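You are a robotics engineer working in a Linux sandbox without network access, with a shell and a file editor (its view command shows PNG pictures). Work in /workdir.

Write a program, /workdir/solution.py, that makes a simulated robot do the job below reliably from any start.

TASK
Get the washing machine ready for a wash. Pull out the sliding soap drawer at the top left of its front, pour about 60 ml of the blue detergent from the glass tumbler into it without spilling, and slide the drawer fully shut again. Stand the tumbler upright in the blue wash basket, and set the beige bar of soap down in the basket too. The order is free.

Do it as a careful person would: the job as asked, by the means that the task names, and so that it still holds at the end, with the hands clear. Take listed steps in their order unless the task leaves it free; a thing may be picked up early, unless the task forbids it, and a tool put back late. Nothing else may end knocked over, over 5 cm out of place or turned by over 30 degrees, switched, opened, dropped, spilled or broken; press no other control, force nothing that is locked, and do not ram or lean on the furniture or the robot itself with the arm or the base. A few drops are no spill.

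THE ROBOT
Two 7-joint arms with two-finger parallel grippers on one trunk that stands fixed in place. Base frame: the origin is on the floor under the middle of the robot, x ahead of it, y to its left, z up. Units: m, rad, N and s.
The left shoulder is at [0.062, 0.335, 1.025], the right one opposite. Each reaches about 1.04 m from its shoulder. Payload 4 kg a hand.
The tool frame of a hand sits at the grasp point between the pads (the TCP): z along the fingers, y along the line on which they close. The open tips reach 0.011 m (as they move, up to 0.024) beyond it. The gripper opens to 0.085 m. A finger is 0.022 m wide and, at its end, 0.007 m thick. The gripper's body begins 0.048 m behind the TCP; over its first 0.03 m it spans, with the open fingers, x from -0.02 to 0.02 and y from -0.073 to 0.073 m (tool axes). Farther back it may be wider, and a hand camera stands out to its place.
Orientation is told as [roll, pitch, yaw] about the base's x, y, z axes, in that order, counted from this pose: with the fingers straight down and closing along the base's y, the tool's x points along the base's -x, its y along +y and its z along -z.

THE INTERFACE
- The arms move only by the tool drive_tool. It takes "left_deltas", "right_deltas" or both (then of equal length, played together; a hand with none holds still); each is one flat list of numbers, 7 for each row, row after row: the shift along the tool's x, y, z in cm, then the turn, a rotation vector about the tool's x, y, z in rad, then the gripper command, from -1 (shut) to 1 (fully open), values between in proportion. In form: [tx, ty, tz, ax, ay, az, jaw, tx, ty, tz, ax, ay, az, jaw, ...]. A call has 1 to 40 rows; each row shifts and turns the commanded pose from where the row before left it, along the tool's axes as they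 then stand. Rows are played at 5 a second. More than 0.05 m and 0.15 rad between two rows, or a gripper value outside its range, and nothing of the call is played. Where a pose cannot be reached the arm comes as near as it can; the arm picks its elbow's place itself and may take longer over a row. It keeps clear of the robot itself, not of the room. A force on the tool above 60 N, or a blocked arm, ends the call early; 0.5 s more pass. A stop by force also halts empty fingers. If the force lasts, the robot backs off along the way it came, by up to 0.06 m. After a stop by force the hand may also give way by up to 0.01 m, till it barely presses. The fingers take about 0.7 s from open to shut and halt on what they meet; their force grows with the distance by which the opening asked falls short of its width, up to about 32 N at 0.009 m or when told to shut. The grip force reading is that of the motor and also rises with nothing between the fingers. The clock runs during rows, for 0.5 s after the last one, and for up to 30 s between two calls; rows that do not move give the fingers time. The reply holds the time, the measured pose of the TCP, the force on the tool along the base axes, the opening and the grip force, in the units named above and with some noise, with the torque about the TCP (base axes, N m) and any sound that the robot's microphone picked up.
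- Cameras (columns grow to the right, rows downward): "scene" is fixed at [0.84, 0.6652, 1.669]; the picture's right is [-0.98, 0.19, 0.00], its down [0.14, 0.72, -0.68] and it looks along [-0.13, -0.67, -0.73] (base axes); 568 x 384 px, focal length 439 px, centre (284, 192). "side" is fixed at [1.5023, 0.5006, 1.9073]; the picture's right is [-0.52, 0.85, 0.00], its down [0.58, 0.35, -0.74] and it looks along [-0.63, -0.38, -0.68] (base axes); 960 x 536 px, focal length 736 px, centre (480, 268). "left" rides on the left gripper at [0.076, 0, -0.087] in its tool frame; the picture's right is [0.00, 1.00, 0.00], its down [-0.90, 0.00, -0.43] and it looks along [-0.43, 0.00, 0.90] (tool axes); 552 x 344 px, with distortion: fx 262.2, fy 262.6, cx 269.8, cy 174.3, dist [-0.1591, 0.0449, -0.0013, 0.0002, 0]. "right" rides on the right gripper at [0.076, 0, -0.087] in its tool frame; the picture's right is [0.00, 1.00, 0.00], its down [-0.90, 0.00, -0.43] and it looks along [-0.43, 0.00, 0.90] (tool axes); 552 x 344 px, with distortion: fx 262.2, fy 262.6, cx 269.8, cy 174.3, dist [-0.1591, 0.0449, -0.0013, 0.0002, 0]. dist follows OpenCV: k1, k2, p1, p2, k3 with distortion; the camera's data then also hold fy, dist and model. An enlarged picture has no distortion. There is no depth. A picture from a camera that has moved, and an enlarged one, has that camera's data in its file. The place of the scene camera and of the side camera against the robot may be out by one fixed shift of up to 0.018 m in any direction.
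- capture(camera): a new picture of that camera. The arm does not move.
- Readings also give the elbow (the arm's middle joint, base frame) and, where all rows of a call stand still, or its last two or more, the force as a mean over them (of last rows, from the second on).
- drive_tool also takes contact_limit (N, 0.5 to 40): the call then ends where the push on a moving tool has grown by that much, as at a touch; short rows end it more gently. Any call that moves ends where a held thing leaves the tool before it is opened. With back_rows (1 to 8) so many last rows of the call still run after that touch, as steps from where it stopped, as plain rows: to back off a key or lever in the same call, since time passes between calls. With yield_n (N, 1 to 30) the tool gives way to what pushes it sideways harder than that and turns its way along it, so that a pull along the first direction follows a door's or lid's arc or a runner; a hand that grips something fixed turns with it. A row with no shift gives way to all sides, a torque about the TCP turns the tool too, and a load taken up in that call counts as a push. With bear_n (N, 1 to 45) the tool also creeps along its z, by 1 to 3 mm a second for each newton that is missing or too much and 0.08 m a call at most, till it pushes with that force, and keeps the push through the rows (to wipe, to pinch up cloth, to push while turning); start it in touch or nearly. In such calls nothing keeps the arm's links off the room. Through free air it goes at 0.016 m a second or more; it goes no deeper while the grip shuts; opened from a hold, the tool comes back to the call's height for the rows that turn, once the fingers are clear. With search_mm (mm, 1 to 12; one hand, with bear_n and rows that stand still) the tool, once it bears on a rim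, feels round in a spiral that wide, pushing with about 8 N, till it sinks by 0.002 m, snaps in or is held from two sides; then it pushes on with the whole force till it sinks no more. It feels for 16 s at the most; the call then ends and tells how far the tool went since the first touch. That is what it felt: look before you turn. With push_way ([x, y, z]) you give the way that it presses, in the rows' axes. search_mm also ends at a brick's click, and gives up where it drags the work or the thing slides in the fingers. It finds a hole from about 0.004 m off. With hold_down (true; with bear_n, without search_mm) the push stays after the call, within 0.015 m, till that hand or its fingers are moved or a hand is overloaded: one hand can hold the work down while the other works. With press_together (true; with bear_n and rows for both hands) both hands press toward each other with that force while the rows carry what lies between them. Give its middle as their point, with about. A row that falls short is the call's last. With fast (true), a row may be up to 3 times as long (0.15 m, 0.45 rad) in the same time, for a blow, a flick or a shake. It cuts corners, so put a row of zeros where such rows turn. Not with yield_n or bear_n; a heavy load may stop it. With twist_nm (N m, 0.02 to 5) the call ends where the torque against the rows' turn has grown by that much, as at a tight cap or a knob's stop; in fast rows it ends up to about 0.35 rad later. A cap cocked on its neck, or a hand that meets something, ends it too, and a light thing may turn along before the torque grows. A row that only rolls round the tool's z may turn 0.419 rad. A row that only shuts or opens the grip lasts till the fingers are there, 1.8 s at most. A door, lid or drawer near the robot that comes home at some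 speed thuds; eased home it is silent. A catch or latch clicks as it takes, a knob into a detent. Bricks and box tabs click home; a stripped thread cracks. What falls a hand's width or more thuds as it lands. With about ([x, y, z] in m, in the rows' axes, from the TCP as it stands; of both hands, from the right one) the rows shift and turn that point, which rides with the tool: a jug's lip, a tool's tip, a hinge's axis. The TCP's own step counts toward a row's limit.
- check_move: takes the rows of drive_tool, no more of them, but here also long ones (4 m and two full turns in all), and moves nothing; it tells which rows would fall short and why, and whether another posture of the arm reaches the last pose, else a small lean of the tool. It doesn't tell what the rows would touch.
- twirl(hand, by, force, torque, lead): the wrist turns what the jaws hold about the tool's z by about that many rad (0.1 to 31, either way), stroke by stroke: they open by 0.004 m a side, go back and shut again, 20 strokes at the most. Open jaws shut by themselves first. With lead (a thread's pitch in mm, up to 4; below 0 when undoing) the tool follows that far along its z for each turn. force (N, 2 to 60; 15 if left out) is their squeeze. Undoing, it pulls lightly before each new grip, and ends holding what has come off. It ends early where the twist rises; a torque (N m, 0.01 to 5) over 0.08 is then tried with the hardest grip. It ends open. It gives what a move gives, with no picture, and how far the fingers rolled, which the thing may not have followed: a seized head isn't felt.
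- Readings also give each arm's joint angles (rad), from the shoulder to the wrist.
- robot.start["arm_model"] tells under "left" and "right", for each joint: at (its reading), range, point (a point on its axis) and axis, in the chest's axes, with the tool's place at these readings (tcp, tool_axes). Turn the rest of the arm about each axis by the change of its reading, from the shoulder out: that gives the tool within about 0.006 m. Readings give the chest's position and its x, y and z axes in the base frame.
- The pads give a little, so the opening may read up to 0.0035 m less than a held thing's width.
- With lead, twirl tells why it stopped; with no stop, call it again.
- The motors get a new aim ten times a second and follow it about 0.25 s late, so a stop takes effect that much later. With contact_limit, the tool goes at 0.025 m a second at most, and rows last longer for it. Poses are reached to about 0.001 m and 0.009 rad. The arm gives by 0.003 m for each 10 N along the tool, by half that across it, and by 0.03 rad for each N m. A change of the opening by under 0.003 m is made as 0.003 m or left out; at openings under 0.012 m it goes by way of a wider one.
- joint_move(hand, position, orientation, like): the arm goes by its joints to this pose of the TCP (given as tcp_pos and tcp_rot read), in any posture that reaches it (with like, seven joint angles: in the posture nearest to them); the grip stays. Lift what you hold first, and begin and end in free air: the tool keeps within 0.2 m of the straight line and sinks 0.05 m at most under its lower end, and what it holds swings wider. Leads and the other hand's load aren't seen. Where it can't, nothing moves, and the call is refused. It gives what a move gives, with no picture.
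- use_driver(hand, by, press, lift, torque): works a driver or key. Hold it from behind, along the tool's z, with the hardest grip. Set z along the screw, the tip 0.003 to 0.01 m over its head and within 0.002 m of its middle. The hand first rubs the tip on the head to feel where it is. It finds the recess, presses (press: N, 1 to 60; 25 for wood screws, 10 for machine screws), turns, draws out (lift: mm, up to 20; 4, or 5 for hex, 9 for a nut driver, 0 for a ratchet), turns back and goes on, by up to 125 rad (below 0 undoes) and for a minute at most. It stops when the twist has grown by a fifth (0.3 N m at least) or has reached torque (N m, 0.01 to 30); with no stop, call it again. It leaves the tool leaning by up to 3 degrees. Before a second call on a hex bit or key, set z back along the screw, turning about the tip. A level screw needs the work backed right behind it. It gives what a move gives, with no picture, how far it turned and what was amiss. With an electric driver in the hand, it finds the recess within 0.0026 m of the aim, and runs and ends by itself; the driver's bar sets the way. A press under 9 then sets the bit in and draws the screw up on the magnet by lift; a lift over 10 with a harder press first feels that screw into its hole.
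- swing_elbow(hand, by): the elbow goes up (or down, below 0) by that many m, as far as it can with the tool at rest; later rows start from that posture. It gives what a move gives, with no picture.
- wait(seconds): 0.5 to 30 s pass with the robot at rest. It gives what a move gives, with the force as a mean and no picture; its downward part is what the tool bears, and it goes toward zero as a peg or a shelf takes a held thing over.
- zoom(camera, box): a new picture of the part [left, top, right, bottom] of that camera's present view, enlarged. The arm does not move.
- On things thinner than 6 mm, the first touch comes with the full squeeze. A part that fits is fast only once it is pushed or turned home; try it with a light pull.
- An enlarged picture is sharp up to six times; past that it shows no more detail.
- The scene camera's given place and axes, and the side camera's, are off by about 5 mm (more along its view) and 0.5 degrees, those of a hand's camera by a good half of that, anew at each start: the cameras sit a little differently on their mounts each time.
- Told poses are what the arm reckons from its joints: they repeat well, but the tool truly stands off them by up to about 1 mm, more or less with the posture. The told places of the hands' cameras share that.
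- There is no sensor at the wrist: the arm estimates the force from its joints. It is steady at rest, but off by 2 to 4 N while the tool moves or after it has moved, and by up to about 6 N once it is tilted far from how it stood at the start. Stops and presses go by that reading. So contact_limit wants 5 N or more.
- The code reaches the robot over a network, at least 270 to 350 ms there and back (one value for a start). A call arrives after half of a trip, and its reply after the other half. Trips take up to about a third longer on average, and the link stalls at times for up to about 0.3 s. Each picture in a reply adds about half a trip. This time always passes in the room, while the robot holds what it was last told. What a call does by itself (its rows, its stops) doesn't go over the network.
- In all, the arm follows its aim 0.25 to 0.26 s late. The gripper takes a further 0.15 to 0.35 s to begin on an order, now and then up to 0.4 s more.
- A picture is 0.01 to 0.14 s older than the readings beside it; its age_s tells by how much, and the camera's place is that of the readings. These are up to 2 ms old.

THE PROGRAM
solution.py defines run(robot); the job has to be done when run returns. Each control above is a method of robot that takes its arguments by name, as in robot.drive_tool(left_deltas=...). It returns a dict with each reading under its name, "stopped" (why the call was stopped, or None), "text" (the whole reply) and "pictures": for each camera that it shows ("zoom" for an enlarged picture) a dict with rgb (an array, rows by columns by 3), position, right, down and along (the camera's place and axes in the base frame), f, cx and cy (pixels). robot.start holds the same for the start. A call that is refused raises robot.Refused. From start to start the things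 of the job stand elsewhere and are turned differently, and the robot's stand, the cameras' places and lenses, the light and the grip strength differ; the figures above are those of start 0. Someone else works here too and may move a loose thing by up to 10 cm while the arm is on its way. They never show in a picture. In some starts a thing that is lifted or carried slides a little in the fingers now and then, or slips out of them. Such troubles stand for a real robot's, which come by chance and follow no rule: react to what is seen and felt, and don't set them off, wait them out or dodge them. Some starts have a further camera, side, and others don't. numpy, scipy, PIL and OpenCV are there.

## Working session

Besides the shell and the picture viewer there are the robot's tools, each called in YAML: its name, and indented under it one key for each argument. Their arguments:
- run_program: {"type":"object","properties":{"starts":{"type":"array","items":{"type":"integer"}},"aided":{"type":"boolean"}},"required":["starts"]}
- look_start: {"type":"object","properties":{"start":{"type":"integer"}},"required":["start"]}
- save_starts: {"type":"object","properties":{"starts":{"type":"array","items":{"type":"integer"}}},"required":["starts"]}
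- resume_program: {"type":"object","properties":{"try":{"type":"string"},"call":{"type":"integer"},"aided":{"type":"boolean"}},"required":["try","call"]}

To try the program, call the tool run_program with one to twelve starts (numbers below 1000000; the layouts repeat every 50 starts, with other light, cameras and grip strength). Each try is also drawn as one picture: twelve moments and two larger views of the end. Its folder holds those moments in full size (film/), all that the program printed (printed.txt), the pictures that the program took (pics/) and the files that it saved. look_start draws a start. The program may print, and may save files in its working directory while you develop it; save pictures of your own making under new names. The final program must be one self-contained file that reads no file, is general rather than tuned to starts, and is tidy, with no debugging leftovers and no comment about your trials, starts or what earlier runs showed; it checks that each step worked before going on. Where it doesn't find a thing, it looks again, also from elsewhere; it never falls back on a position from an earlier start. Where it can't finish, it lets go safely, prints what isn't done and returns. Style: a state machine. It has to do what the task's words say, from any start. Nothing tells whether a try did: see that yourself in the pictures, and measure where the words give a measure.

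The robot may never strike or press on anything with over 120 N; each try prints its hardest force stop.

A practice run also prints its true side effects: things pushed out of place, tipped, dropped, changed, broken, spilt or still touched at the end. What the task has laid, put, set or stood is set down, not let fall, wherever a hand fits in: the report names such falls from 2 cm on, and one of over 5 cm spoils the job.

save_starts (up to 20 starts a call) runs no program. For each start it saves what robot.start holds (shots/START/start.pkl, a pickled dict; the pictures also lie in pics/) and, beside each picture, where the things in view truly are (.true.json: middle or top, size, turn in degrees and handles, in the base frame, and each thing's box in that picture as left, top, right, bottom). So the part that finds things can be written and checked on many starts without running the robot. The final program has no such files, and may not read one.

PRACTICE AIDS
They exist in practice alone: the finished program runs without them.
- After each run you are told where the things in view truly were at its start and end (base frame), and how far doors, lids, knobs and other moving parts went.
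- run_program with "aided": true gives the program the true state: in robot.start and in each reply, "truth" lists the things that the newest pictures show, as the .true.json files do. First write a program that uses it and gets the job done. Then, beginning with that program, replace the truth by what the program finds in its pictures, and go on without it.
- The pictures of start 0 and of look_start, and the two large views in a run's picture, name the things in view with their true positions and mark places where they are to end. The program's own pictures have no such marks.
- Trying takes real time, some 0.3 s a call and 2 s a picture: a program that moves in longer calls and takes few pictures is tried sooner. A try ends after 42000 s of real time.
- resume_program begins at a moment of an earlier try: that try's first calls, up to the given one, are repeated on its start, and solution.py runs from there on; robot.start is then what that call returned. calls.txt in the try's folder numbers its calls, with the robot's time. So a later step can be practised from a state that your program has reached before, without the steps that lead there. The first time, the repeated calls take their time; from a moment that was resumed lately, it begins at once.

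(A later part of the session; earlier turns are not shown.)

```bash
cd /workdir; cat src/p3_ways.py
```

```text
# --------------------------------------------------------------------------- detergent

def inner_radius(height):
    return np.interp(height, (0, TUMBLER_HEIGHT), TUMBLER_RADII) - TUMBLER_WALL


def volume_ml(level):
    """What the upright tumbler holds up to a level over its foot."""
    heights = np.linspace(TUMBLER_FLOOR, level, 100)
    return 1e6 * np.trapezoid(np.pi * inner_radius(heights) ** 2, heights)


def retained_ml(tilt, head=LIP_HEAD):
    """What stays in the tumbler at a tilt, standing `head` over the lip."""
    heights = np.linspace(TUMBLER_FLOOR, TUMBLER_HEIGHT, 200)
    radius = inner_radius(heights)
    shore = radius[-1] - (TUMBLER_HEIGHT - heights) / np.tan(tilt) - head / np.sin(tilt)
    cut = np.clip(shore / radius, -1, 1)
    return 1e6 * np.trapezoid(radius ** 2 * (np.arccos(cut) - cut * np.sqrt(1 - cut ** 2)), heights)


def tilt_to_keep(ml, head=LIP_HEAD):
    low, high = 5 * DEG, 100 * DEG
    ml = np.clip(ml, retained_ml(high, head) + 0.01, retained_ml(low, head) - 0.01)
    return brentq(lambda tilt: retained_ml(tilt, head) - ml, low, high)


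# --------------------------------------------------------------------------- ways of doing the steps

def tumbler_spheres():
    return np.array([(0, 0, 0.01, 0.028, 0.02), (0, 0, 0.045, 0.03, 0.02), (0, 0, 0.08, 0.033, 0.02)])


def soap_spheres(size):
    return np.array([(sx * (size[0] / 2 - 0.008), sy * (size[1] / 2 - 0.008), z, 0.01, 0.02)
                     for sx in (-1, 0, 1) for sy in (-1, 1) for z in (0.008, size[2] - 0.008)])


def carried(spheres, in_hand):
    """A thing's spheres in the tool frame, given the thing's pose there."""
    return np.column_stack([apply(in_hand, spheres[:, :3]), spheres[:, 3:]])


def tumbler_grip(dip):
    """The tool in the tumbler's frame: the steeper the fingers, the nearer the rim."""
    height = np.interp(dip, np.array([25, 35, 45]) * DEG, (0.052, 0.068, 0.073))
    return shift(z=height) @ pointing(0.0, dip) @ shift(z=-0.005)


def soap_grip(size, dip, rear, depth):
    """The tool in the soap's frame, `rear` behind its middle and `depth` under its top."""
    return shift(-rear, 0, size[2] - depth) @ pointing(0.0, dip)


def handle_grip(skew, dip, camera_side):
    """Fingers that close up and down, their pads' ends at the handle's height."""
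    return shift(z=HANDLE_Z) @ pointing(skew, dip) @ turn("z", camera_side * np.pi / 2) @ shift(z=-0.014)


def tips_x(tool, gap):
    """How far along x the finger tips reach."""
    corners = [(x, y * (gap / 2 + 0.007), tip_reach(gap)) for x in (-0.011, 0.011) for y in (-1, 1)]
    return apply(tool, corners)[..., 0].max(-1)


def with_tips_at(x, tool, gap):
    return shift(x - tips_x(tool, gap)) @ tool


class Ways:
    """The possible ways of each step, as key poses of the tool with a cost for each."""

    def __init__(self, mover, world):
        self.mover, self.world = mover, world

    def headings(self, step, spread=100):
        return yaw_of(self.world.machine) + np.arange(-spread, spread + 1, step) * DEG

    def rest(self, hand):
        """Poses beside the shoulder, away from the work."""
        shoulder = self.mover.arms[hand].shoulder
        o = options(heading=np.sign(shoulder[1]) * np.arange(-20, 111, 10) * DEG, out=(0.26, 0.32), z=(1.2, 1.3))
        poses = planar(*shoulder[:2], o.heading, o.z) @ shift(o.out) @ pointing(0.0, 70 * DEG)
        work = apply(self.world.machine, [(-0.2, 0, 0), (0.1, -0.35, 0), (0.35, -0.2, 0)])
        away = norm(place_of(poses)[:, None, :2] - work[:, :2]).min(1)
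        return sequence(poses), 8 * shortfall(away, 0.55) + 0.2 * o.heading ** 2

    def views(self, points, distances, elevations, camera, dip=None):
        """Ways to look at the points with a camera at this place in the tool frame; the fingers at `dip`, if given.

        Gives the keys, their cost, the camera's places, and which of the points each shows.
        """
        o = options(heading=self.headings(15, 120), distance=distances,
                    elevation=np.array(elevations) * DEG, lean=np.array([5, 15, 25]) * DEG)
        middle = points.mean(0)
        eyes = place_of(planar(*middle[:2], o.heading, middle[2]) @ turn("y", o.elevation) @ shift(-o.distance))
        dips = o.elevation - o.lean if dip is None else dip
        poses = shift(*eyes.T) @ pointing(o.heading, dips) @ shift(*-place_of(camera))
        local = apply(inv(poses @ camera), points)
        order = (o.distance != distances[0]) + 1.0 * (o.elevation != elevations[0] * DEG)
        return sequence(poses), 0.3 * order, eyes, in_plain_view(local)

    # ---- basket

    def basket_options(self, grips, grip_cost, thing, hand_shape, hands, skip):
        """Where a thing can stand in the basket, held by any of `grips` (tool poses in its frame).

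        Gives arrays: the thing's pose, the grip's number, the cost, and the cost without the reach.
        """
        o = options(x=np.arange(-7, 8) * 0.015, y=np.arange(-5, 6) * 0.014, heading=self.headings(10))
        spots = place_of(self.world.basket @ shift(o.x, o.y, BASKET_FLOOR))
        poses = planar(spots[:, 0], spots[:, 1], o.heading, spots[:, 2])
        clear = self.world.things_distance(apply(poses, thing[:, :3]), skip) - thing[:, 3]
        room = self.mover.crowding(clear[:, None], thing[:, 4])
        aslant = {hand: 0.3 * wrap(o.heading - bearing(self.mover.arms[hand].shoulder, spots)) ** 2
                  for hand in hands}
        found = []
        for number, grip in enumerate(grips):
            if min([f[2] + 0.5 for f in found], default=1e9) < grip_cost[number]:
                continue
            tools = sequence(poses @ grip)
            reach = np.min([self.mover.reach_cost(hand, tools) + aslant[hand] for hand in hands], 0)
            cost = room + reach + grip_cost[number]
            fit = np.flatnonzero(np.isfinite(cost))
            if len(fit):
                cost[fit] += self.mover.hand_cost(tools[fit], hand_shape, skip)
                found += [(poses[i], number, cost[i], cost[i] - reach[i]) for i in fit if np.isfinite(cost[i])]
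        if not found:
            raise NoWay("no place in the basket is within reach")
        return [np.array(column) for column in zip(*found)]

    @staticmethod
    def best_of_each(groups, cost, count):
        order = np.argsort(cost)
        return np.concatenate([order[groups[order] == g][:count] for g in np.unique(groups)])

    @staticmethod
    def over_basket(thing, tool, back):
        """The tool pose from which a thing goes down to its place, drawn `back` from it."""
        rise = BASKET_HEIGHT - BASKET_FLOOR + 0.025
        return shift(-back * thing[..., 0, 0], -back * thing[..., 1, 0], rise) @ tool

    def tumbler_options(self, hands=HANDS, grips=None):
        dips = np.array([55, 45, 38, 32, 27, 65]) * DEG
        grips = tumbler_grip(dips) if grips is None else grips
        shape = hand_spheres(FULL_GAP, 0.06)
        return grips, self.basket_options(grips, np.zeros(len(grips)), tumbler_spheres(), shape, hands, ("tumbler",))

    def tumbler_room(self, soap_poses):
        """For each pose of the soap in the basket, the cost of the best place that it leaves the tumbler."""
        soap, self.world.soap = self.world.soap, None
        try:
            poses, _, cost, _ = self.tumbler_options()[1]
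        finally:
            self.world.soap = soap
        order = np.argsort(cost)
        spots, first = np.unique(place_of(poses[order]).round(4), axis=0, return_index=True)
        half = np.array(self.world.soap_size) / 2
        clear = box_distance(apply(inv(soap_poses), spots), -half, half) - TUMBLER_RADII[1]
        return np.where(clear < 0.008, 9, cost[order][first] + 3 * shortfall(clear, 0.035)).min(1)

    def soap_options(self, grips, grip_cost, hands):
        """Ways to lay the soap down: on the floor or, at the end of the reach, just over it."""
        size = self.world.soap_size
        o = options(short=np.arange(4), grip=np.arange(len(grips)))
        raised = shift(z=np.array([0, 0.007, 0.014, 0.03])[o.short]) @ grips[o.grip]
        shape = hand_spheres(size[1] + 0.02, size[1])
        poses, which, cost, own = self.basket_options(
            raised, grip_cost[o.grip] + np.array([0, 2, 3, 12])[o.short], soap_spheres(size), shape, hands, ("soap",))
        left = self.tumbler_room(poses)
        best = self.best_of_each(which, cost + left, max(12, 300 // len(np.unique(which))))
        return poses[best], poses[best] @ raised[which[best]], o.grip[which[best]], (own + left)[best]

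    @staticmethod
    def pick_up(take):
        """Keys: stand off, near, grip, lifted."""
        return [shift(z=0.04) @ take @ shift(z=-0.115), take @ shift(z=-0.075), take,
                shift(z=BASKET_HEIGHT + 0.025) @ take]

    def soap_takes(self):
        """Grips from either end of the soap: the grips, their cost, and the tool poses (2, n)."""
        size = self.world.soap_size
        o = options(dip=np.array([45, 55, 38, 65, 75, 32]) * DEG, rear=(0.0, size[0] / 2 - 0.025), depth=(0.01, 0.002))
        grips = soap_grip(size, o.dip, o.rear, o.depth)
        return grips, 15 * o.rear + 60 * (0.01 - o.depth), self.world.soap @ turn("z", [[0], [np.pi]]) @ grips

    def soap_move(self):
        """Keys: picking up, over the basket, down."""
        grips, grip_cost, takes = self.soap_takes()
        shape = hand_spheres(FULL_GAP, self.world.soap_size[1])
        keys, costs = [], []
        for hand in HANDS:
            rated = self.mover.rate(hand, sequence(*self.pick_up(takes)), shape, ("soap",)).reshape(2, -1)
            try:
                poses, down, grip, cost = self.soap_options(grips, grip_cost + rated.min(0), (hand,))
            except NoWay:
                continue
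            o = options(spot=np.arange(len(poses)), end=(0, 1), back=(0.0, 0.04))
            grip = grip[o.spot]
            over = self.over_basket(poses[o.spot], poses[o.spot] @ grips[grip], o.back)
            swing = wrap(yaw_of(self.world.soap) + np.pi * o.end - yaw_of(poses[o.spot]))
            cost = cost[o.spot] + rated[o.end, grip] - 1.5 * rated.min(0)[grip] + 0.1 * swing ** 2 + 3 * o.back
            keys.append(sequence(*self.pick_up(takes[o.end, grip]), over, down[o.spot]))
            costs.append([cost + (0 if h == hand else np.inf) for h in HANDS])
        if not keys:
            raise NoWay("no hand can take the soap to the basket")
        return np.concatenate(keys), np.concatenate(costs, 1)

    def soap_drop_off(self, hand, grip):
        """Keys: over the basket, down."""
        poses, down, _, cost = self.soap_options(grip[None], np.zeros(1), (hand,))
        o = options(spot=np.arange(len(poses)), back=(0.0, 0.04))
        over = self.over_basket(poses[o.spot], poses[o.spot] @ grip, o.back)
        return sequence(over, down[o.spot]), cost[o.spot] + 3 * o.back

    def tumbler_move(self):
        """Keys: picking up, over the basket, down."""
        grips, (poses, which, cost, own) = self.tumbler_options()
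        best = self.best_of_each(which, cost, 8)
        o = options(spot=best, heading=self.headings(15, 105), back=(0.0, 0.04))
        take = self.world.tumbler @ turn("z", o.heading) @ grips[which[o.spot]]
        down = poses[o.spot] @ grips[which[o.spot]]
        keys = sequence(*self.pick_up(take), self.over_basket(poses[o.spot], down, o.back), down)
        return keys, own[o.spot] + 0.3 * wrap(o.heading - yaw_of(poses[o.spot])) ** 2 + 3 * o.back

    def tumbler_drop_off(self, hand, grip):
        """Keys: over the basket, down."""
        poses, which, cost, own = self.tumbler_options((hand,), grip[None])[1]
        o = options(spot=self.best_of_each(which, cost, 200), back=(0.0, 0.04))
        down = poses[o.spot] @ grip
        return sequence(self.over_basket(poses[o.spot], down, o.back), down), own[o.spot] + 3 * o.back

    def basket_move(self, name):
        return self.soap_move() if name == "soap" else self.tumbler_move()

    def mere_pick_up(self, name):
        """Keys: stand off, near, grip, lifted a little."""
        if name == "soap":
            _, cost, takes = self.soap_takes()
            cost = np.tile(cost, 2)
        else:
            o = options(heading=self.headings(15, 105), dip=np.array([20, 26, 38]) * DEG)
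            takes, cost = self.world.tumbler @ turn("z", o.heading) @ tumbler_grip(o.dip), o.dip
        return sequence(*self.pick_up(takes)[:3], shift(z=0.025) @ takes), cost

    # ---- drawer

    def drawer_pull(self):
        """Keys: high, before the handle, grip, pulled, off, high."""
        o = options(skew=np.arange(-48, 49, 12) * DEG, dip=np.array([0, 10, 16, 22]) * DEG, side=(1, -1),
                    out=(0.17, 0.15, 0.13))
        grip = with_tips_at(TOP_X[0] - 0.004, handle_grip(o.skew, o.dip, o.side), 0.03)
        keys = [shift(-0.09, 0, 0.2), shift(-0.05), shift(), shift(-o.out),
                shift(-o.out - 0.035), shift(-o.out - 0.035, 0, 0.2)]
        cost = 0.9 * o.skew ** 2 + 3 * o.dip + 25 * (0.17 - o.out)
        return sequence(*(self.world.machine @ key @ grip for key in keys)), cost, o

    def drawer_push(self):
        """Keys: high, before the open handle, shut, off, high."""
        o = options(skew=np.arange(-48, 49, 12) * DEG, dip=np.array([0, 15, 30, 40]) * DEG, side=(1, -1))
        grip, out = with_tips_at(0.0, handle_grip(o.skew, o.dip, o.side), 0.0), self.world.drawer_out
        keys = [shift(-out - 0.02, 0, 0.2), shift(-out - 0.02), shift(), shift(-0.04), shift(-0.07, 0, 0.2)]
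        return sequence(*(self.world.machine @ key @ grip for key in keys)), 0.7 * o.skew ** 2 + o.dip, o

    # ---- pouring

    def pouring(self, heading, azimuth, tilt):
        """The tumbler tilted over the main compartment, its lip `azimuth` round from its heading."""
        x = (DRAWER_BOX_X - self.world.drawer_out + TOP_X[0]) / 2
        target = place_of(self.world.machine @ shift(x, MAIN_COMPARTMENT_Y))
        z = DRAWER_TOP + 0.02 + TUMBLER_HEIGHT * np.cos(tilt) + 0.03 * np.clip(1 - tilt / (30 * DEG), 0, 1)
        return (planar(*target[:2], heading + azimuth, z) @ shift(-0.006) @ turn("y", tilt)
                @ shift(-TUMBLER_RADII[1], 0, -TUMBLER_HEIGHT) @ turn("z", -azimuth))

    def pour_keys(self, o, grip, tilt):
        along_drawer = wrap(o.heading + o.azimuth - yaw_of(self.world.machine))
        cost = np.where(np.abs(along_drawer) > 76 * DEG, np.inf, 0.4 * along_drawer ** 2 + o.azimuth ** 2)
        return [self.pouring(o.heading, o.azimuth, t) @ grip for t in np.linspace(0, tilt + 5 * DEG, 5)], cost

    def pour_move(self, tilt):
        """Keys: stand off, near, grip, lifted, then from upright over the drawer to beyond the tilt."""
        o = options(take=self.headings(15, 105), dip=np.array([20, 14, 26]) * DEG,
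                    heading=self.headings(15, 105), azimuth=np.array([0, 20, -20, 40, -40, 60, -60]) * DEG)
        grip = tumbler_grip(o.dip)
        take = self.world.tumbler @ turn("z", o.take) @ grip
        tilted, cost = self.pour_keys(o, grip, tilt)
        keys = sequence(shift(z=0.05) @ take @ shift(z=-0.12), take @ shift(z=-0.08), take,
                        shift(z=0.025) @ take, *tilted)
        aslant = np.min([wrap(o.take - bearing(arm.shoulder, place_of(self.world.tumbler))) ** 2
                         for arm in self.mover.arms.values()], 0)
        return keys, cost + 0.4 * wrap(o.take - o.heading) ** 2 + 0.3 * aslant + 1.5 * np.abs(o.dip - 20 * DEG)

    def pour_from_here(self, hand, grip, tilt):
        """Keys: from upright over the drawer to beyond the tilt."""
        o = options(heading=self.headings(7.5, 105), azimuth=np.arange(-60, 61, 10) * DEG)
        tilted, cost = self.pour_keys(o, grip, tilt)
        swing = wrap(o.heading - yaw_of(self.mover.aim[hand] @ inv(grip)))
        return sequence(*tilted), cost + 0.4 * swing ** 2, o

    # ---- putting aside

    def onto_the_top(self, thing):
        """The pose of a held thing, brought upright over the nearest part of the machine's top."""
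        x, y, z = place_of(inv(self.world.machine) @ thing)
        spot = place_of(self.world.machine @ shift(max(x, 0.08), np.clip(y, -0.42, 0.04)))
        return planar(*spot[:2], yaw_of(thing), max(z, TOP + 0.025))

    def set_aside(self, hand, grip):
        """Keys: onto the top, over a spot that suits the hand nearest the basket, down, hand off."""
        onto = self.onto_the_top(self.mover.aim[hand] @ inv(grip))
        o = options(x=np.arange(0.09, 0.26, 0.025), y=np.arange(-0.41, 0.05, 0.03), heading=self.headings(15, 105))
        spots = place_of(self.world.machine @ shift(o.x, o.y, TOP))
        down = shift(*spots.T) @ turn("z", o.heading) @ grip
        shoulders = [arm.shoulder for arm in self.mover.arms.values()]
        away = norm((spots - min(shoulders, key=lambda at: norm(at - place_of(self.world.basket))))[:, :2])
        cost = (1.5 * norm((spots - place_of(onto))[:, :2]) + 0.3 * wrap(o.heading - yaw_of(onto)) ** 2
                + 2 * shortfall(o.x, 0.14) + 3 * shortfall(self.world.basket_distance(spots + (0, 0, 0.09))[1], 0.09)
                + 4 * shortfall(0.9 - away, 0.17) + 4 * shortfall(away - 0.35, 0.2))
        return sequence(onto @ grip, shift(z=0.025) @ down, down, shift(z=0.04) @ down @ shift(z=-0.09)), cost
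```

```bash
cd /workdir; sed -n 1,330p src/p4_job.py
```

```text
# --------------------------------------------------------------------------- the job

class Job:
    """The state machine.  Each state is a method that gives the name of the next state."""

    GOALS = {"soap": "the soap is not in the basket",
             "dose": "the dose of detergent is not in the drawer",
             "drawer": "the drawer is not shut",
             "tumbler": "the tumbler does not stand in the basket"}
    THINGS = ("basket", "soap", "tumbler")
    NEEDS = {"soap": {"soap", "basket"}, "dose": {"tumbler", "basket"}, "drawer": set(),
             "tumbler": {"tumbler", "basket"}}
    # The goals in their order, each with the number of troubles after which it is passed over.
    ORDER = (("soap", 3), ("dose", 6), ("drawer", 5), ("soap", 6), ("tumbler", 6))
    PATIENCE = 9        # troubles with one goal after which the job is given up
    MOVED = 0.012       # a thing that is found this far from its place needs a new plan

    def __init__(self, robot):
        self.robot, self.world = robot, World()
        self.mover = Mover(robot, self.world)
        self.ways = Ways(self.mover, self.world)
        first = {camera: self.masked(camera, data) for camera, data in robot.start["pictures"].items()}
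        self.camera = inv(self.mover.pose("left")) @ first["left"].pose     # in the tool frame
        self.overviews = list(first.values())
        self.hand = None        # the hand that is away from its rest
        self.held = None        # the thing in that hand, and how it is held
        self.way_out = []       # poses through which that hand gets clear
        self.lost, self.stowed = set(self.THINGS), set()
        self.vain_views = []    # places from which a search saw nothing
        self.surveyed = self.handle_felt = self.drawer_open = False
        self.full_ml = self.left_ml = None
        self.gauged, self.pours = True, []
        self.goal, self.troubles = "survey", Counter()

    def run(self):
        state = "choose"
        while state != "end":
            try:
                state = getattr(self, state)()
            except (Trouble, self.robot.Refused) as trouble:
                print(f"{state}: {trouble}")
                self.troubles[self.goal] += 1
                state = "recover" if self.troubles[self.goal] < self.PATIENCE else "give_up"
        for goal, lack in self.GOALS.items():
            if not self.reached(goal):
                print("Not done:", lack)

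    def reached(self, goal):
        if goal == "dose":
            return self.full_ml is not None and self.full_ml - self.left_ml > DOSE_ML - DOSE_SLACK_ML
        return not self.world.drawer_out if goal == "drawer" else goal in self.stowed

    # ---- states: finding the way

    def choose(self):
        """Take up the first goal that is neither reached nor given up."""
        if not self.surveyed:
            return "survey" if self.troubles["survey"] < 5 else "give_up"
        for self.goal, patience in self.ORDER:
            if not self.reached(self.goal) and self.troubles[self.goal] < patience:
                return "find_things" if self.lost else "begin"
        self.goal = "finish"
        return "finish"

    def begin(self):
        """The first step towards the goal."""
        if self.goal != "dose":
            return "shut_drawer" if self.goal == "drawer" else "take_for_basket"
        if not self.gauged:
            return "gauge_from_afar"
        if not self.drawer_open:
            return "shut_drawer" if self.world.drawer_out else "open_drawer"
        return "take_to_pour"

    def survey(self):
        """Find the machine from afar, and take the arms aside."""
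        if not self.place_machine():
            tries = self.troubles["survey"] + 1
            for hand in HANDS:
                self.mover.drive(hand, self.mover.aim[hand] @ turn("z", 0.7 * tries * (-1) ** tries))
                self.overviews.append(self.picture(hand))
            raise Trouble("the machine is not to be seen")
        for hand in HANDS:
            if hand not in self.mover.rest:
                plan = self.mover.plan(*self.ways.rest(hand), hand_spheres(FULL_GAP), (hand,))
                self.mover.travel(hand, plan.way)
                self.mover.rest[hand] = plan.way[-1]
        self.overviews += [self.picture(camera) for camera in self.robot.start["pictures"] if camera not in HANDS]
        self.place_machine()
        return "measure_machine"

    def place_machine(self):
        rough = find_machine_roughly(self.overviews)
        self.world.machine = self.world.machine if rough is None else rough
        return self.world.machine is not None

    def measure_machine(self):
        """Look down on the edges of the machine's top."""
        front = apply(self.world.machine, lattice((-0.02, 0.25), np.add(TOP_Y, (-0.03, 0.03)), [TOP]))
        for picture in self.search(front, (0.45, 0.38), (85, 78), from_x=0.05):
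            machine = find_machine(picture, self.world.machine)
            if machine is not None:
                self.world.machine, self.surveyed = machine, True
                return "choose"
            self.overviews.append(picture)
        raise Trouble("the edges of the machine's top are not to be seen")

    def find_things(self):
        """Look for what has no known place, from here and then from elsewhere."""
        top = apply(self.world.machine, lattice((0.08, 0.3, 0.52), (-0.43, -0.19, 0.07), [TOP + 0.05]))
        here = [self.picture(self.hand)] if self.hand else []
        for picture in itertools.chain(here, self.search(top, (0.55, 0.45), (60, 50, 70))):
            for name in self.THINGS:
                if name in self.lost and place_of(picture.pose)[2] > TOP + 0.2:
                    self.find(name, picture)
            if not self.lost:
                return "choose"
        if self.lost & self.NEEDS[self.goal]:
            raise Trouble("not to be found: " + ", ".join(sorted(self.lost)))
        return "choose" if self.reached(self.goal) else "begin"

    def finish(self):
        self.park()
        return "end"

    def recover(self):
        """Put down what is held, get clear, and have the things looked for anew."""
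        if self.held:
            self.get_clear()
            self.put_aside()
        if self.hand:
            self.mover.set_gap(self.hand, self.mover.gap(self.hand) + 0.03)
            self.get_clear()
        self.lost |= set(self.THINGS) - self.stowed
        return "choose"

    def give_up(self):
        """Lower a held thing onto the machine till it stands, let go and leave."""
        try:
            if self.held:
                self.get_clear()
                over = self.ways.onto_the_top(self.held_pose()) @ self.held.grip
                self.carry(over, contact_limit=9)
                self.carry(shift(z=-0.2) @ over, speed=0.015, contact_limit=6)
                self.way_out = [self.mover.aim[self.hand] @ shift(z=-0.08)]
        except (Trouble, self.robot.Refused) as trouble:
            print(f"give_up: {trouble}")
        try:
            if self.hand:
                self.held = None
                self.mover.set_gap(self.hand, FULL_GAP)
                self.get_clear()
                self.park()
        except (Trouble, self.robot.Refused) as trouble:
            print(f"give_up: {trouble}")
        return "end"

    # ---- states: soap and tumbler into the basket

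    def take_for_basket(self):
        try:
            self.take(self.goal, lambda: self.ways.basket_move(self.goal), BASKET_HEIGHT + 0.025)
        except NoWay:
            return "bring_nearer"
        return "stow"

    def bring_nearer(self):
        """Move a thing that no hand can take where it has to go to a handier place on the top."""
        name = "soap" if self.goal == "soap" else "tumbler"
        self.troubles[self.goal] += 1
        self.take(name, lambda: self.ways.mere_pick_up(name), 0.025)
        self.put_aside()
        return "choose"

    def stow(self):
        """Set the held thing down in the basket, and see that it is there."""
        name, hand, stepped_back = self.held.name, self.hand, False
        drop_off = self.ways.soap_drop_off if name == "soap" else self.ways.tumbler_drop_off
        for _ in range(5):
            over, down = self.plan_carry(*drop_off(hand, self.held.grip)).keys
            self.carry(over)
            slid, moved = self.check_grip(), self.glimpse_basket(self.picture(hand))
            if moved is None and not stepped_back:
                stepped_back = self.step_back_from_basket()
            elif not slid and (moved or 0) < 0.008:
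                break
        else:
            raise Trouble("the basket or the held thing keeps moving")
        self.way_out = [over]
        self.set_down(down)
        self.way_out.insert(0, shift(z=0.02) @ self.mover.aim[hand])
        self.get_clear()
        self.look_again(name)
        if name not in self.stowed:
            raise Trouble(f"the {name} is not in the basket")
        return "choose"

    def glimpse_basket(self, picture):
        """Find the basket past the held thing; gives how far it has moved, or None where it does not show."""
        return self.find("basket", picture.hide(apply(self.held_pose(), self.held.outline)), glimpse=True)

    def step_back_from_basket(self):
        around = apply(self.world.basket, lattice((-0.2, 0.2), (-0.16, 0.16), [BASKET_HEIGHT]))
        for picture in self.search(around, (0.4, 0.33), (55, 45, 65)):
            if self.glimpse_basket(picture) is not None:
                return True
        self.lost.add("basket")
        raise Trouble("the basket is not where it was")

    # ---- states: the drawer

    def open_drawer(self):
        """Feel for the handle, pinch it and pull."""
        keys, cost, o = self.ways.drawer_pull()
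        plan = self.mover.plan(keys, cost, behind_the_tips(hand_spheres(HANDLE_GAP)), skip=("drawer",))
        self.go(plan, HANDLE_GAP if self.handle_felt else 0.0)
        high, before, grip, pulled, off, clear = inv(self.world.machine) @ plan.keys
        self.way_out = [plan.keys[1], plan.keys[0]]
        self.reach(before)
        if not self.handle_felt:
            if not self.push_handle(before, 0.018, 6):
                raise Trouble("the finger tips did not meet the handle")
            self.world.machine, self.handle_felt = self.world.machine @ shift(self.tips_x()), True
            self.reach(before)
            self.mover.set_gap(self.hand, HANDLE_GAP)
        if self.reach(grip, contact_limit=10):
            raise Trouble("the fingers met something before the handle")
        if abs(self.mover.set_gap(self.hand, 0.0) - HANDLE_HEIGHT) > 0.012:
            raise Trouble("the fingers missed the handle")
        self.world.drawer_out = o.out[plan.index]
        self.way_out = [self.world.machine @ off, self.world.machine @ clear]
        self.reach(pulled, speed=0.05)
        if self.mover.gap(self.hand) < HANDLE_HEIGHT / 2:
            raise Trouble("the handle slipped from the fingers")
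        self.drawer_open = True
        self.mover.set_gap(self.hand, HANDLE_GAP)
        self.get_clear()
        return "choose"

    def shut_drawer(self):
        """Ease the drawer home with the finger tips, till it clicks or stops where it stood at first."""
        keys, cost, _ = self.ways.drawer_push()
        plan = self.mover.plan(keys, cost, behind_the_tips(hand_spheres(0.0)), skip=("drawer",))
        self.go(plan, 0.0)
        before = inv(self.world.machine) @ plan.keys[1]
        self.way_out, self.drawer_open = [plan.keys[1], plan.keys[0]], False
        self.reach(before)
        self.mover.sounds = ""
        for beyond, force in ((0.012, 18), (0.02, 28), (0.035, 40)):
            self.push_handle(before, beyond, force)
            if "click" in self.mover.sounds and self.tips_x() > -0.003:
                break
        if not -0.003 < self.tips_x() < 0.008:
            raise Trouble("the drawer does not go home")
        self.world.drawer_out = 0.0
        self.way_out = list(plan.keys[3:])
        self.get_clear()
        return "choose"

    def push_handle(self, tool, beyond, force):
        """Push along the drawer's run, the last bit slowly; gives whether the force was felt."""
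        return any(self.reach(with_tips_at(x, tool, 0.0), speed=speed, contact_limit=force)
                   for x, speed in ((-0.015, 0.025), (beyond, 0.008)) if x > self.tips_x())

    def tips_x(self):
        return tips_x(inv(self.world.machine) @ self.mover.pose(self.hand), 0.0)

    def reach(self, pose, **how):
        """Drive to a pose in the machine's frame."""
        return self.mover.drive(self.hand, self.world.machine @ pose, **how)

    # ---- states: pouring

    def take_to_pour(self):
        tilt = 75 * DEG if self.full_ml is None else self.tilt()
        try:
            self.take("tumbler", lambda: self.ways.pour_move(tilt), 0.025)
        except NoWay:
            return "gauge_from_afar" if self.full_ml is None else "bring_nearer"
        return "pour"

    def tilt(self):
        """The tilt that leaves a dose less than there was, allowing for how the last pour went."""
        wanted = tilt_to_keep(self.full_ml - DOSE_ML)
        return self.pours[-1] + min(wanted - tilt_to_keep(self.left_ml), 12 * DEG) if self.pours else wanted

    def pour(self):
        """Tilt the tumbler about its lip, let it run till it stops, and right it again."""
        tilt, brim = self.tilt(), tilt_to_keep(self.left_ml, 0.0)
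        dry = max(min(brim, tilt) - 10 * DEG, 0.0)
        keys, cost, o = self.ways.pour_from_here(self.hand, self.held.grip, tilt)
        plan = self.plan_carry(keys, cost)

        def tilted(first, last):
            angles = np.linspace(first, last, int(abs(last - first) / (4 * DEG)) + 2)[1:]
            return self.ways.pouring(o.heading[plan.index], o.azimuth[plan.index], angles) @ self.held.grip

        self.carry(plan.keys[0])
        self.check_grip()
        self.way_out = list(tilted(dry, 0.0))
        self.carry(tilted(0.0, dry), spin=15 * DEG)
        self.gauged, self.way_out = False, list(tilted(tilt, 0.0))
        for first, last in itertools.pairwise(np.linspace(dry, tilt, 4)):
            self.check_grip()
            self.carry(tilted(first, last), spin=5 * DEG)
        self.mover.wait(9)
        self.pours.append(tilt)
        self.check_grip()
        self.carry(tilted(tilt, dry), spin=12 * DEG)
        self.mover.wait(1)
        self.carry(tilted(dry, 0.0), spin=20 * DEG)
        self.way_out = []
        return "gauge"

    def gauge(self):
        """Stand the tumbler on the machine and read what is left in it."""
        self.put_aside()
        self.read_level(self.picture(self.hand))
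        return "choose"

    def gauge_from_afar(self):
        axis = apply(self.world.tumbler, lattice([0], [0], (0, TUMBLER_HEIGHT)))
        if not any(map(self.read_level, self.search(axis, (0.25, 0.3), (40, 34, 46)))):
            raise Trouble("the level of the detergent is not to be seen")
        return "choose"

    def read_level(self, picture):
        """Find the tumbler in a picture and its level in an enlarged one; gives whether both show."""
        level = None
```

```bash
cd /workdir; sed -n 330,600p src/p4_job.py; cat src/p9_dev.py
```

```text
        level = None
        if self.find("tumbler", picture) is not None:
            close_up = self.enlarge(picture, apply(self.world.tumbler, tumbler_outline()))
            level = find_level(close_up, self.world.tumbler)
        self.gauged = level is not None
        if self.gauged:
            self.left_ml = volume_ml(level)
            self.full_ml = self.full_ml or self.left_ml
            print(f"{self.left_ml:.0f} ml in the tumbler, {self.full_ml - self.left_ml:.0f} ml poured")
        return self.gauged

    # ---- looking

    def picture(self, camera):
        return self.masked(camera, self.robot.capture(camera=camera)["pictures"][camera])

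    def enlarge(self, picture, points):
        """An enlarged picture of points that the working hand's camera has in its present picture."""
        reply = self.robot.zoom(camera=self.hand, box=picture.box_round(points, 0.3))
        return self.masked(self.hand, reply["pictures"]["zoom"])

    def masked(self, camera, data):
        picture = Picture(data)
        return picture.hide_fingers(self.mover.pose(camera), self.mover.gap(camera)) if camera in HANDS else picture

    def search(self, points, distances, elevations, from_x=-np.inf):
        """Pictures of the points from a few places (beyond an x of the machine), away from those tried in vain."""
        dip = -np.arcsin(self.held.grip[2, 2]) if self.held else None
        keys, cost, eyes, shows = self.ways.views(points, distances, elevations, self.camera, dip)
        cost[apply(inv(self.world.machine), eyes)[:, 0] < from_x] = np.inf
        wanted = np.ones(len(points))
        for _ in range(4):
            total = cost + 10 * np.average(~shows, axis=1, weights=wanted)
            total += sum(4 * shortfall(norm(eyes - eye), 0.35) for eye in self.vain_views)
            if self.held:
                plan = self.plan_carry(keys, total)
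                self.carry(plan.keys)
            else:
                plan = self.mover.plan(keys, total, hand_spheres(FULL_GAP) + (0, 0, 0, 0.03, 0.03))
                self.go(plan, FULL_GAP)
            yield self.picture(self.hand)
            self.vain_views.append(eyes[plan.index])
            wanted[shows[plan.index]] *= 0.25

    def find(self, name, picture, glimpse=False):
        """Put a thing where the picture shows it; gives how far it has moved, or None where it does not show."""
        world, before = self.world, getattr(self.world, name)
        if name == "basket":
            found = find_basket(picture, world, glimpse)
        elif name == "soap":
            found, world.soap_size = find_soap(picture, world)
        else:
            found = find_tumbler(picture, world, self.enlarge)
        if found is None:
            return None
        far, angle = (0.0, 0.0) if before is None else apart(before, found)
        moved = far + angle * {"basket": 0.15, "soap": 0.06, "tumbler": 0.0}[name]
        setattr(world, name, found)
        self.lost.discard(name)
        if name != "basket":
            self.stowed = self.stowed | {name} if world.in_basket(found) else self.stowed - {name}
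        elif moved > self.MOVED:
            for inside in self.stowed:
                setattr(world, inside, found @ inv(before) @ getattr(world, inside))
        return moved

    def look_again(self, name, others=()):
        """Find a thing from where the hand is, and others if they show; gives whether any has been moved."""
        for _ in range(2):
            picture = self.picture(self.hand)
            moved = self.find(name, picture)
            if moved is not None:
                shifts = [self.find(other, picture) or 0 for other in others]
                return moved > self.MOVED or max(shifts, default=0) > 2 * self.MOVED
        self.lost.add(name)
        raise Trouble(f"the {name} is not where it was")

    def seen_in_hand(self):
        """Where the hand's camera sees the held thing, in the tool frame, or None."""
        picture = self.picture(self.hand)
        if self.held.name == "soap":
            seen = find_held_soap(picture, self.held_pose(), self.world.soap_size)
        else:
            seen = find_held_tumbler(picture, self.held_pose())
        return None if seen is None else place_of(inv(self.mover.pose(self.hand)) @ seen)

    def check_grip(self):
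        """Allow for it where the held thing has slid in the fingers; gives by how much it has."""
        held, seen = self.held, self.seen_in_hand()
        if seen is None:
            return 0.0
        slide = (seen - held.seen) * (1, 0, 1)
        if norm(slide) < 0.004:
            return 0.0
        held.seen, held.grip, held.slid = seen, held.grip @ shift(*-slide), held.slid + norm(slide)
        return norm(slide)

    # ---- handling

    def go(self, plan, gap):
        """Send the other hand to rest, and this one to the plan's first pose."""
        if self.hand != plan.hand:
            self.park()
        self.hand = plan.hand
        self.mover.travel(plan.hand, plan.way)
        if abs(self.mover.gap(plan.hand) - gap) > 0.003:
            self.mover.set_gap(plan.hand, gap)

    def park(self):
        if self.hand:
            way = self.mover.way_to(self.hand, self.mover.rest[self.hand])
            if way is None:
                raise Trouble("no clear way back to rest")
            self.mover.travel(self.hand, way)
            self.hand = None

    def get_clear(self):
        way, self.way_out = self.way_out, []
        if way and self.held:
            self.carry(way)
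        elif way:
            self.mover.drive(self.hand, way, speed=0.1)

    def width(self, name):
        return self.world.soap_size[1] if name == "soap" else 2 * np.mean(TUMBLER_RADII)

    def plan_take(self, name, keys, cost):
        return self.mover.plan(keys, cost, hand_spheres(FULL_GAP, self.width(name)), skip=(name,))

    def come_up_to(self, name, move):
        """Bring the open fingers up to a thing, looking on the way whether it is still there; gives the grip."""
        for _ in range(4):
            planned = getattr(self.world, name)
            plan = self.plan_take(name, *move())
            off, near, grip = inv(planned) @ plan.keys[:3]
            self.go(plan, FULL_GAP)
            if self.look_again(name, [other for other in self.THINGS if other not in self.stowed | {name}]):
                continue
            if self.goal == "dose" and self.full_ml is None and not self.read_level(self.picture(self.hand)):
                raise Trouble("the level of the detergent is not to be seen")
            for step in (near, blend(near, grip, [0.35])[0]):
                self.way_out = [getattr(self.world, name) @ key for key in (near, off)]
                self.mover.drive(self.hand, getattr(self.world, name) @ step, speed=0.08)
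                if self.look_again(name):
                    break
            else:
                return grip
            self.get_clear()
        raise Trouble(f"the {name} keeps moving")

    def take(self, name, move, lift):
        """Grip a thing, the brittle soap gently, and lift it."""
        grip, width = self.come_up_to(name, move), self.width(name)
        if self.mover.drive(self.hand, getattr(self.world, name) @ grip, contact_limit=9):
            raise Trouble(f"the fingers met something on their way round the {name}")
        gap = self.mover.set_gap(self.hand, width - SOAP_SQUEEZE if name == "soap" else 0.0)
        if self.mover.grip_force(self.hand) < 4.5:
            self.mover.set_gap(self.hand, width + 0.004)
            gap = self.mover.set_gap(self.hand, width - SOAP_SQUEEZE - 0.002)
        if abs(gap - width) > 0.009 or not self.mover.squeezes(self.hand):
            raise Trouble(f"the fingers missed the {name}")
        outline = soap_outline(self.world.soap_size) if name == "soap" else tumbler_outline()
        grip = turn("z", -np.arctan2(grip[1, 2], grip[0, 2])) @ grip       # a held thing heads as the fingers do
        self.held = SimpleNamespace(name=name, outline=outline, grip=grip, gap=gap, seen=place_of(inv(grip)), slid=0.0)
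        seen = self.seen_in_hand()
        if seen is not None:
            if norm(np.cross(seen - self.held.seen, unit(seen - place_of(self.camera)))) > self.MOVED:
                self.held = None
                raise Trouble(f"the {name} does not sit well between the fingers")
            self.held.seen = seen
        setattr(self.world, name, None)
        self.stowed.discard(name)
        stood, self.way_out = self.held_pose(), []
        for height, speed in ((0.015, 0.04), (lift, 0.08)):
            self.carry(shift(z=height) @ stood @ self.held.grip, speed=speed)
            if self.check_grip() > 0.01:
                self.set_down(stood @ self.held.grip)
                self.way_out = [self.mover.aim[self.hand] @ shift(z=-0.09)]
                raise Trouble(f"the {name} has slid in the fingers")

    def held_pose(self):
        return self.mover.pose(self.hand) @ inv(self.held.grip)

    def plan_carry(self, keys, cost):
        spheres = soap_spheres(self.world.soap_size) if self.held.name == "soap" else tumbler_spheres()
        return self.mover.plan(keys, cost, hand_spheres(self.open_gap(), self.held.gap), (self.hand,),
                               from_here=True, load=carried(spheres, inv(self.held.grip)))

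    def open_gap(self):
        return min(self.held.gap + 0.022, FULL_GAP)

    def holding(self):
        return self.mover.gap(self.hand) > self.held.gap - 0.012 and self.mover.squeezes(self.hand)

    def carry(self, keys, speed=0.08, spin=0.4, **feel):
        """Move the held thing, and notice where it leaves the fingers."""
        try:
            return self.mover.drive(self.hand, keys, speed, spin, **feel)
        finally:
            if not self.holding() or "left the tool" in (self.mover.reading["stopped"] or ""):
                self.mover.wait(1)
            if not self.holding():
                self.way_out = [shift(z=0.06) @ self.mover.aim[self.hand]]
                name, self.held = self.held.name, None
                raise Trouble(f"the {name} has slipped from the fingers")

    def set_down(self, tool):
        """Lower the held thing till it stands, and open the fingers.  One that has slid may hang askew."""
        name, doubt = self.held.name, min(self.held.slid, 0.01)
        above = shift(z=0.015 + doubt) @ tool
        if self.mover.aim[self.hand][2, 3] > above[2, 3] and self.carry(above, contact_limit=9):
            raise Trouble(f"the {name} or the hand met something on the way down")
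        self.carry(shift(z=-0.004 - doubt) @ tool, speed=0.008, contact_limit=6)
        pose = self.held_pose()
        self.mover.set_gap(self.hand, self.open_gap())
        self.held = None
        self.world.stand(name, pose)

    def way_aside(self):
        """Keys that set the held thing on the top, if possible where it can be taken on to the basket."""
        name, plans = self.held.name, []
        keys, cost = self.ways.set_aside(self.hand, self.held.grip)
        for _ in range(10):
            try:
                plans.append(self.plan_carry(keys, cost))
                self.world.stand(name, plans[-1].keys[2] @ inv(self.held.grip))
                self.plan_take(name, *self.ways.basket_move(name))
                return plans[-1].keys
            except NoWay:
                if not plans:
                    raise
                far, angle = apart(keys[:, 2], plans[-1].keys[2])
                cost = cost + 10 * ((far < 0.07) & (angle < 35 * DEG))
            finally:
                setattr(self.world, name, None)
        return plans[0].keys

    def put_aside(self):
        """Stand the held thing on a free part of the machine's top."""
        for _ in range(3):
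            self.check_grip()
            onto, over, down, off = self.way_aside()
            self.carry([onto, over])
            if not self.check_grip():
                break
        self.way_out = [over]
        self.set_down(down)
        self.way_out = [self.mover.aim[self.hand] @ shift(z=-0.06), off]
        self.get_clear()


def run(robot):
    Job(robot).run()


# ------------- development only
import pickle, time, traceback, sys
np.set_printoptions(precision=4, suppress=True, linewidth=200)
import builtins
DETAIL = open('detail.txt', 'w')
def say(*a): builtins.print(*a, file=DETAIL, flush=True)
def print(*a, **k): builtins.print(*a, **k); say(*a)
T0 = time.time()
JOB = []; LOG = []; STATE = ['']
class Spy:
    def __init__(s, r):
        s.r, s.start, s.Refused, s.n = r, r.start, r.Refused, 0; s.last = r.start
    def __getattr__(s, name):
        def call(**kw):
            try: rep = getattr(s.r, name)(**kw)
            except s.Refused as e:
                print('   REFUSED', name, e); raise
            s.n += 1
            if 'left_tcp_pos' in rep: s.last = rep
            j = JOB[0]; h = j.hand or 'left'
            if rep.get('stopped'): (say if 'as was asked' in rep['stopped'] else print)(f"   #{s.n} t={rep['t']:.0f} stop: {rep['stopped'][:70]} F={rep[h+'_contact_force']}")
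            if rep.get('heard'): say(f'   #{s.n} heard', rep['heard'])
            f = sys._getframe(1); stack = []
            while f: stack.append(f.f_code.co_name); f = f.f_back
            w = j.world
            LOG.append(dict(n=s.n, wall=time.time() - T0, call=name, kw=kw, state=STATE[0], stack=stack[:6], hand=j.hand, held=j.held and dict(vars(j.held)),
                world={k: v for k, v in vars(w).items()}, reading={k: v for k, v in s.last.items() if k not in ('pictures', 'truth', 'arm_model')}, text=rep.get('text'), truth=rep.get('truth'),
                pics={k: {a: b for a, b in p.items() if a != 'rgb'} for k, p in rep.get('pictures', {}).items()}))
            return rep
        return call
def run(robot):
    spy = Spy(robot); job = Job(spy); JOB.append(job)
    def wrap_state(name):
        fn = getattr(job, name)
        def w():
            STATE[0] = name
            if name not in ('choose', 'begin'): say(f"== #{spy.n} t={spy.last['t']:.0f} wall={time.time() - T0:.0f} {name}")
            return fn()
        setattr(job, name, w)
    for name in STATES: wrap_state(name)
    plan = job.mover.plan
    def loud(*a, **k):
        t = time.process_time(); p = plan(*a, **k); z = p.keys[min(2, len(p.keys) - 1)][:3, 2]
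        say(f"   plan {p.hand} cost {p.cost:.1f} hd {(np.arctan2(z[1], z[0]) - yaw_of(job.world.machine)) / DEG:.0f} dip {-np.arcsin(z[2]) / DEG:.0f}"); return p
    job.mover.plan = loud
    push = job.push_handle
    def loud_push(*a):
        x = push(*a); say(f"   touch {x} tips at {job.tips_x():.4f}"); return x
    job.push_handle = loud_push
    find = job.find
    def loud_find(name, *a, **k):
        DEBUG.clear(); x = find(name, *a, **k); p = getattr(job.world, name)
        say(f"   #{spy.n} {name} " + ('none' if x is None else f"{place_of(p)[:2].round(3)} {yaw_of(p) / DEG:.0f} moved {1000 * x:.0f}"), DEBUG[-1].round(2) if DEBUG else ''); return x
    job.find = loud_find
    seen = job.seen_in_hand
    def loud_seen():
        DEBUG.clear(); x = seen()
        say(f"   #{spy.n} in hand", None if x is None else (1000 * (x - job.held.seen)).round(), DEBUG[-1].round(2) if DEBUG else '', f"gap {job.mover.gap(job.hand):.4f} F {job.mover.grip_force(job.hand):.0f}"); return x
    job.seen_in_hand = loud_seen
    for fname in ('find_machine', 'find_machine_roughly'):
        def loud_m(*a, fn=globals()[fname], fname=fname):
            DEBUG.clear(); p = fn(*a); say(f"   #{spy.n} {fname}", None if p is None else f"{place_of(p)[:2].round(3)} {yaw_of(p) / DEG:.1f}", np.round(DEBUG[-1], 2) if DEBUG else ''); return p
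        globals()[fname] = loud_m
    try: job.run()
    except Exception: traceback.print_exc(file=sys.stdout)
    print(f"== end #{spy.n} t={spy.last['t']:.0f} wall={time.time() - T0:.0f}")
    pickle.dump(dict(log=LOG, start={k: v for k, v in robot.start.items()}), open('log.pkl', 'wb'))
STATES = 'choose begin survey measure_machine find_things finish recover give_up take_for_basket bring_nearer stow open_drawer shut_drawer take_to_pour pour gauge gauge_from_afar'.split()
```

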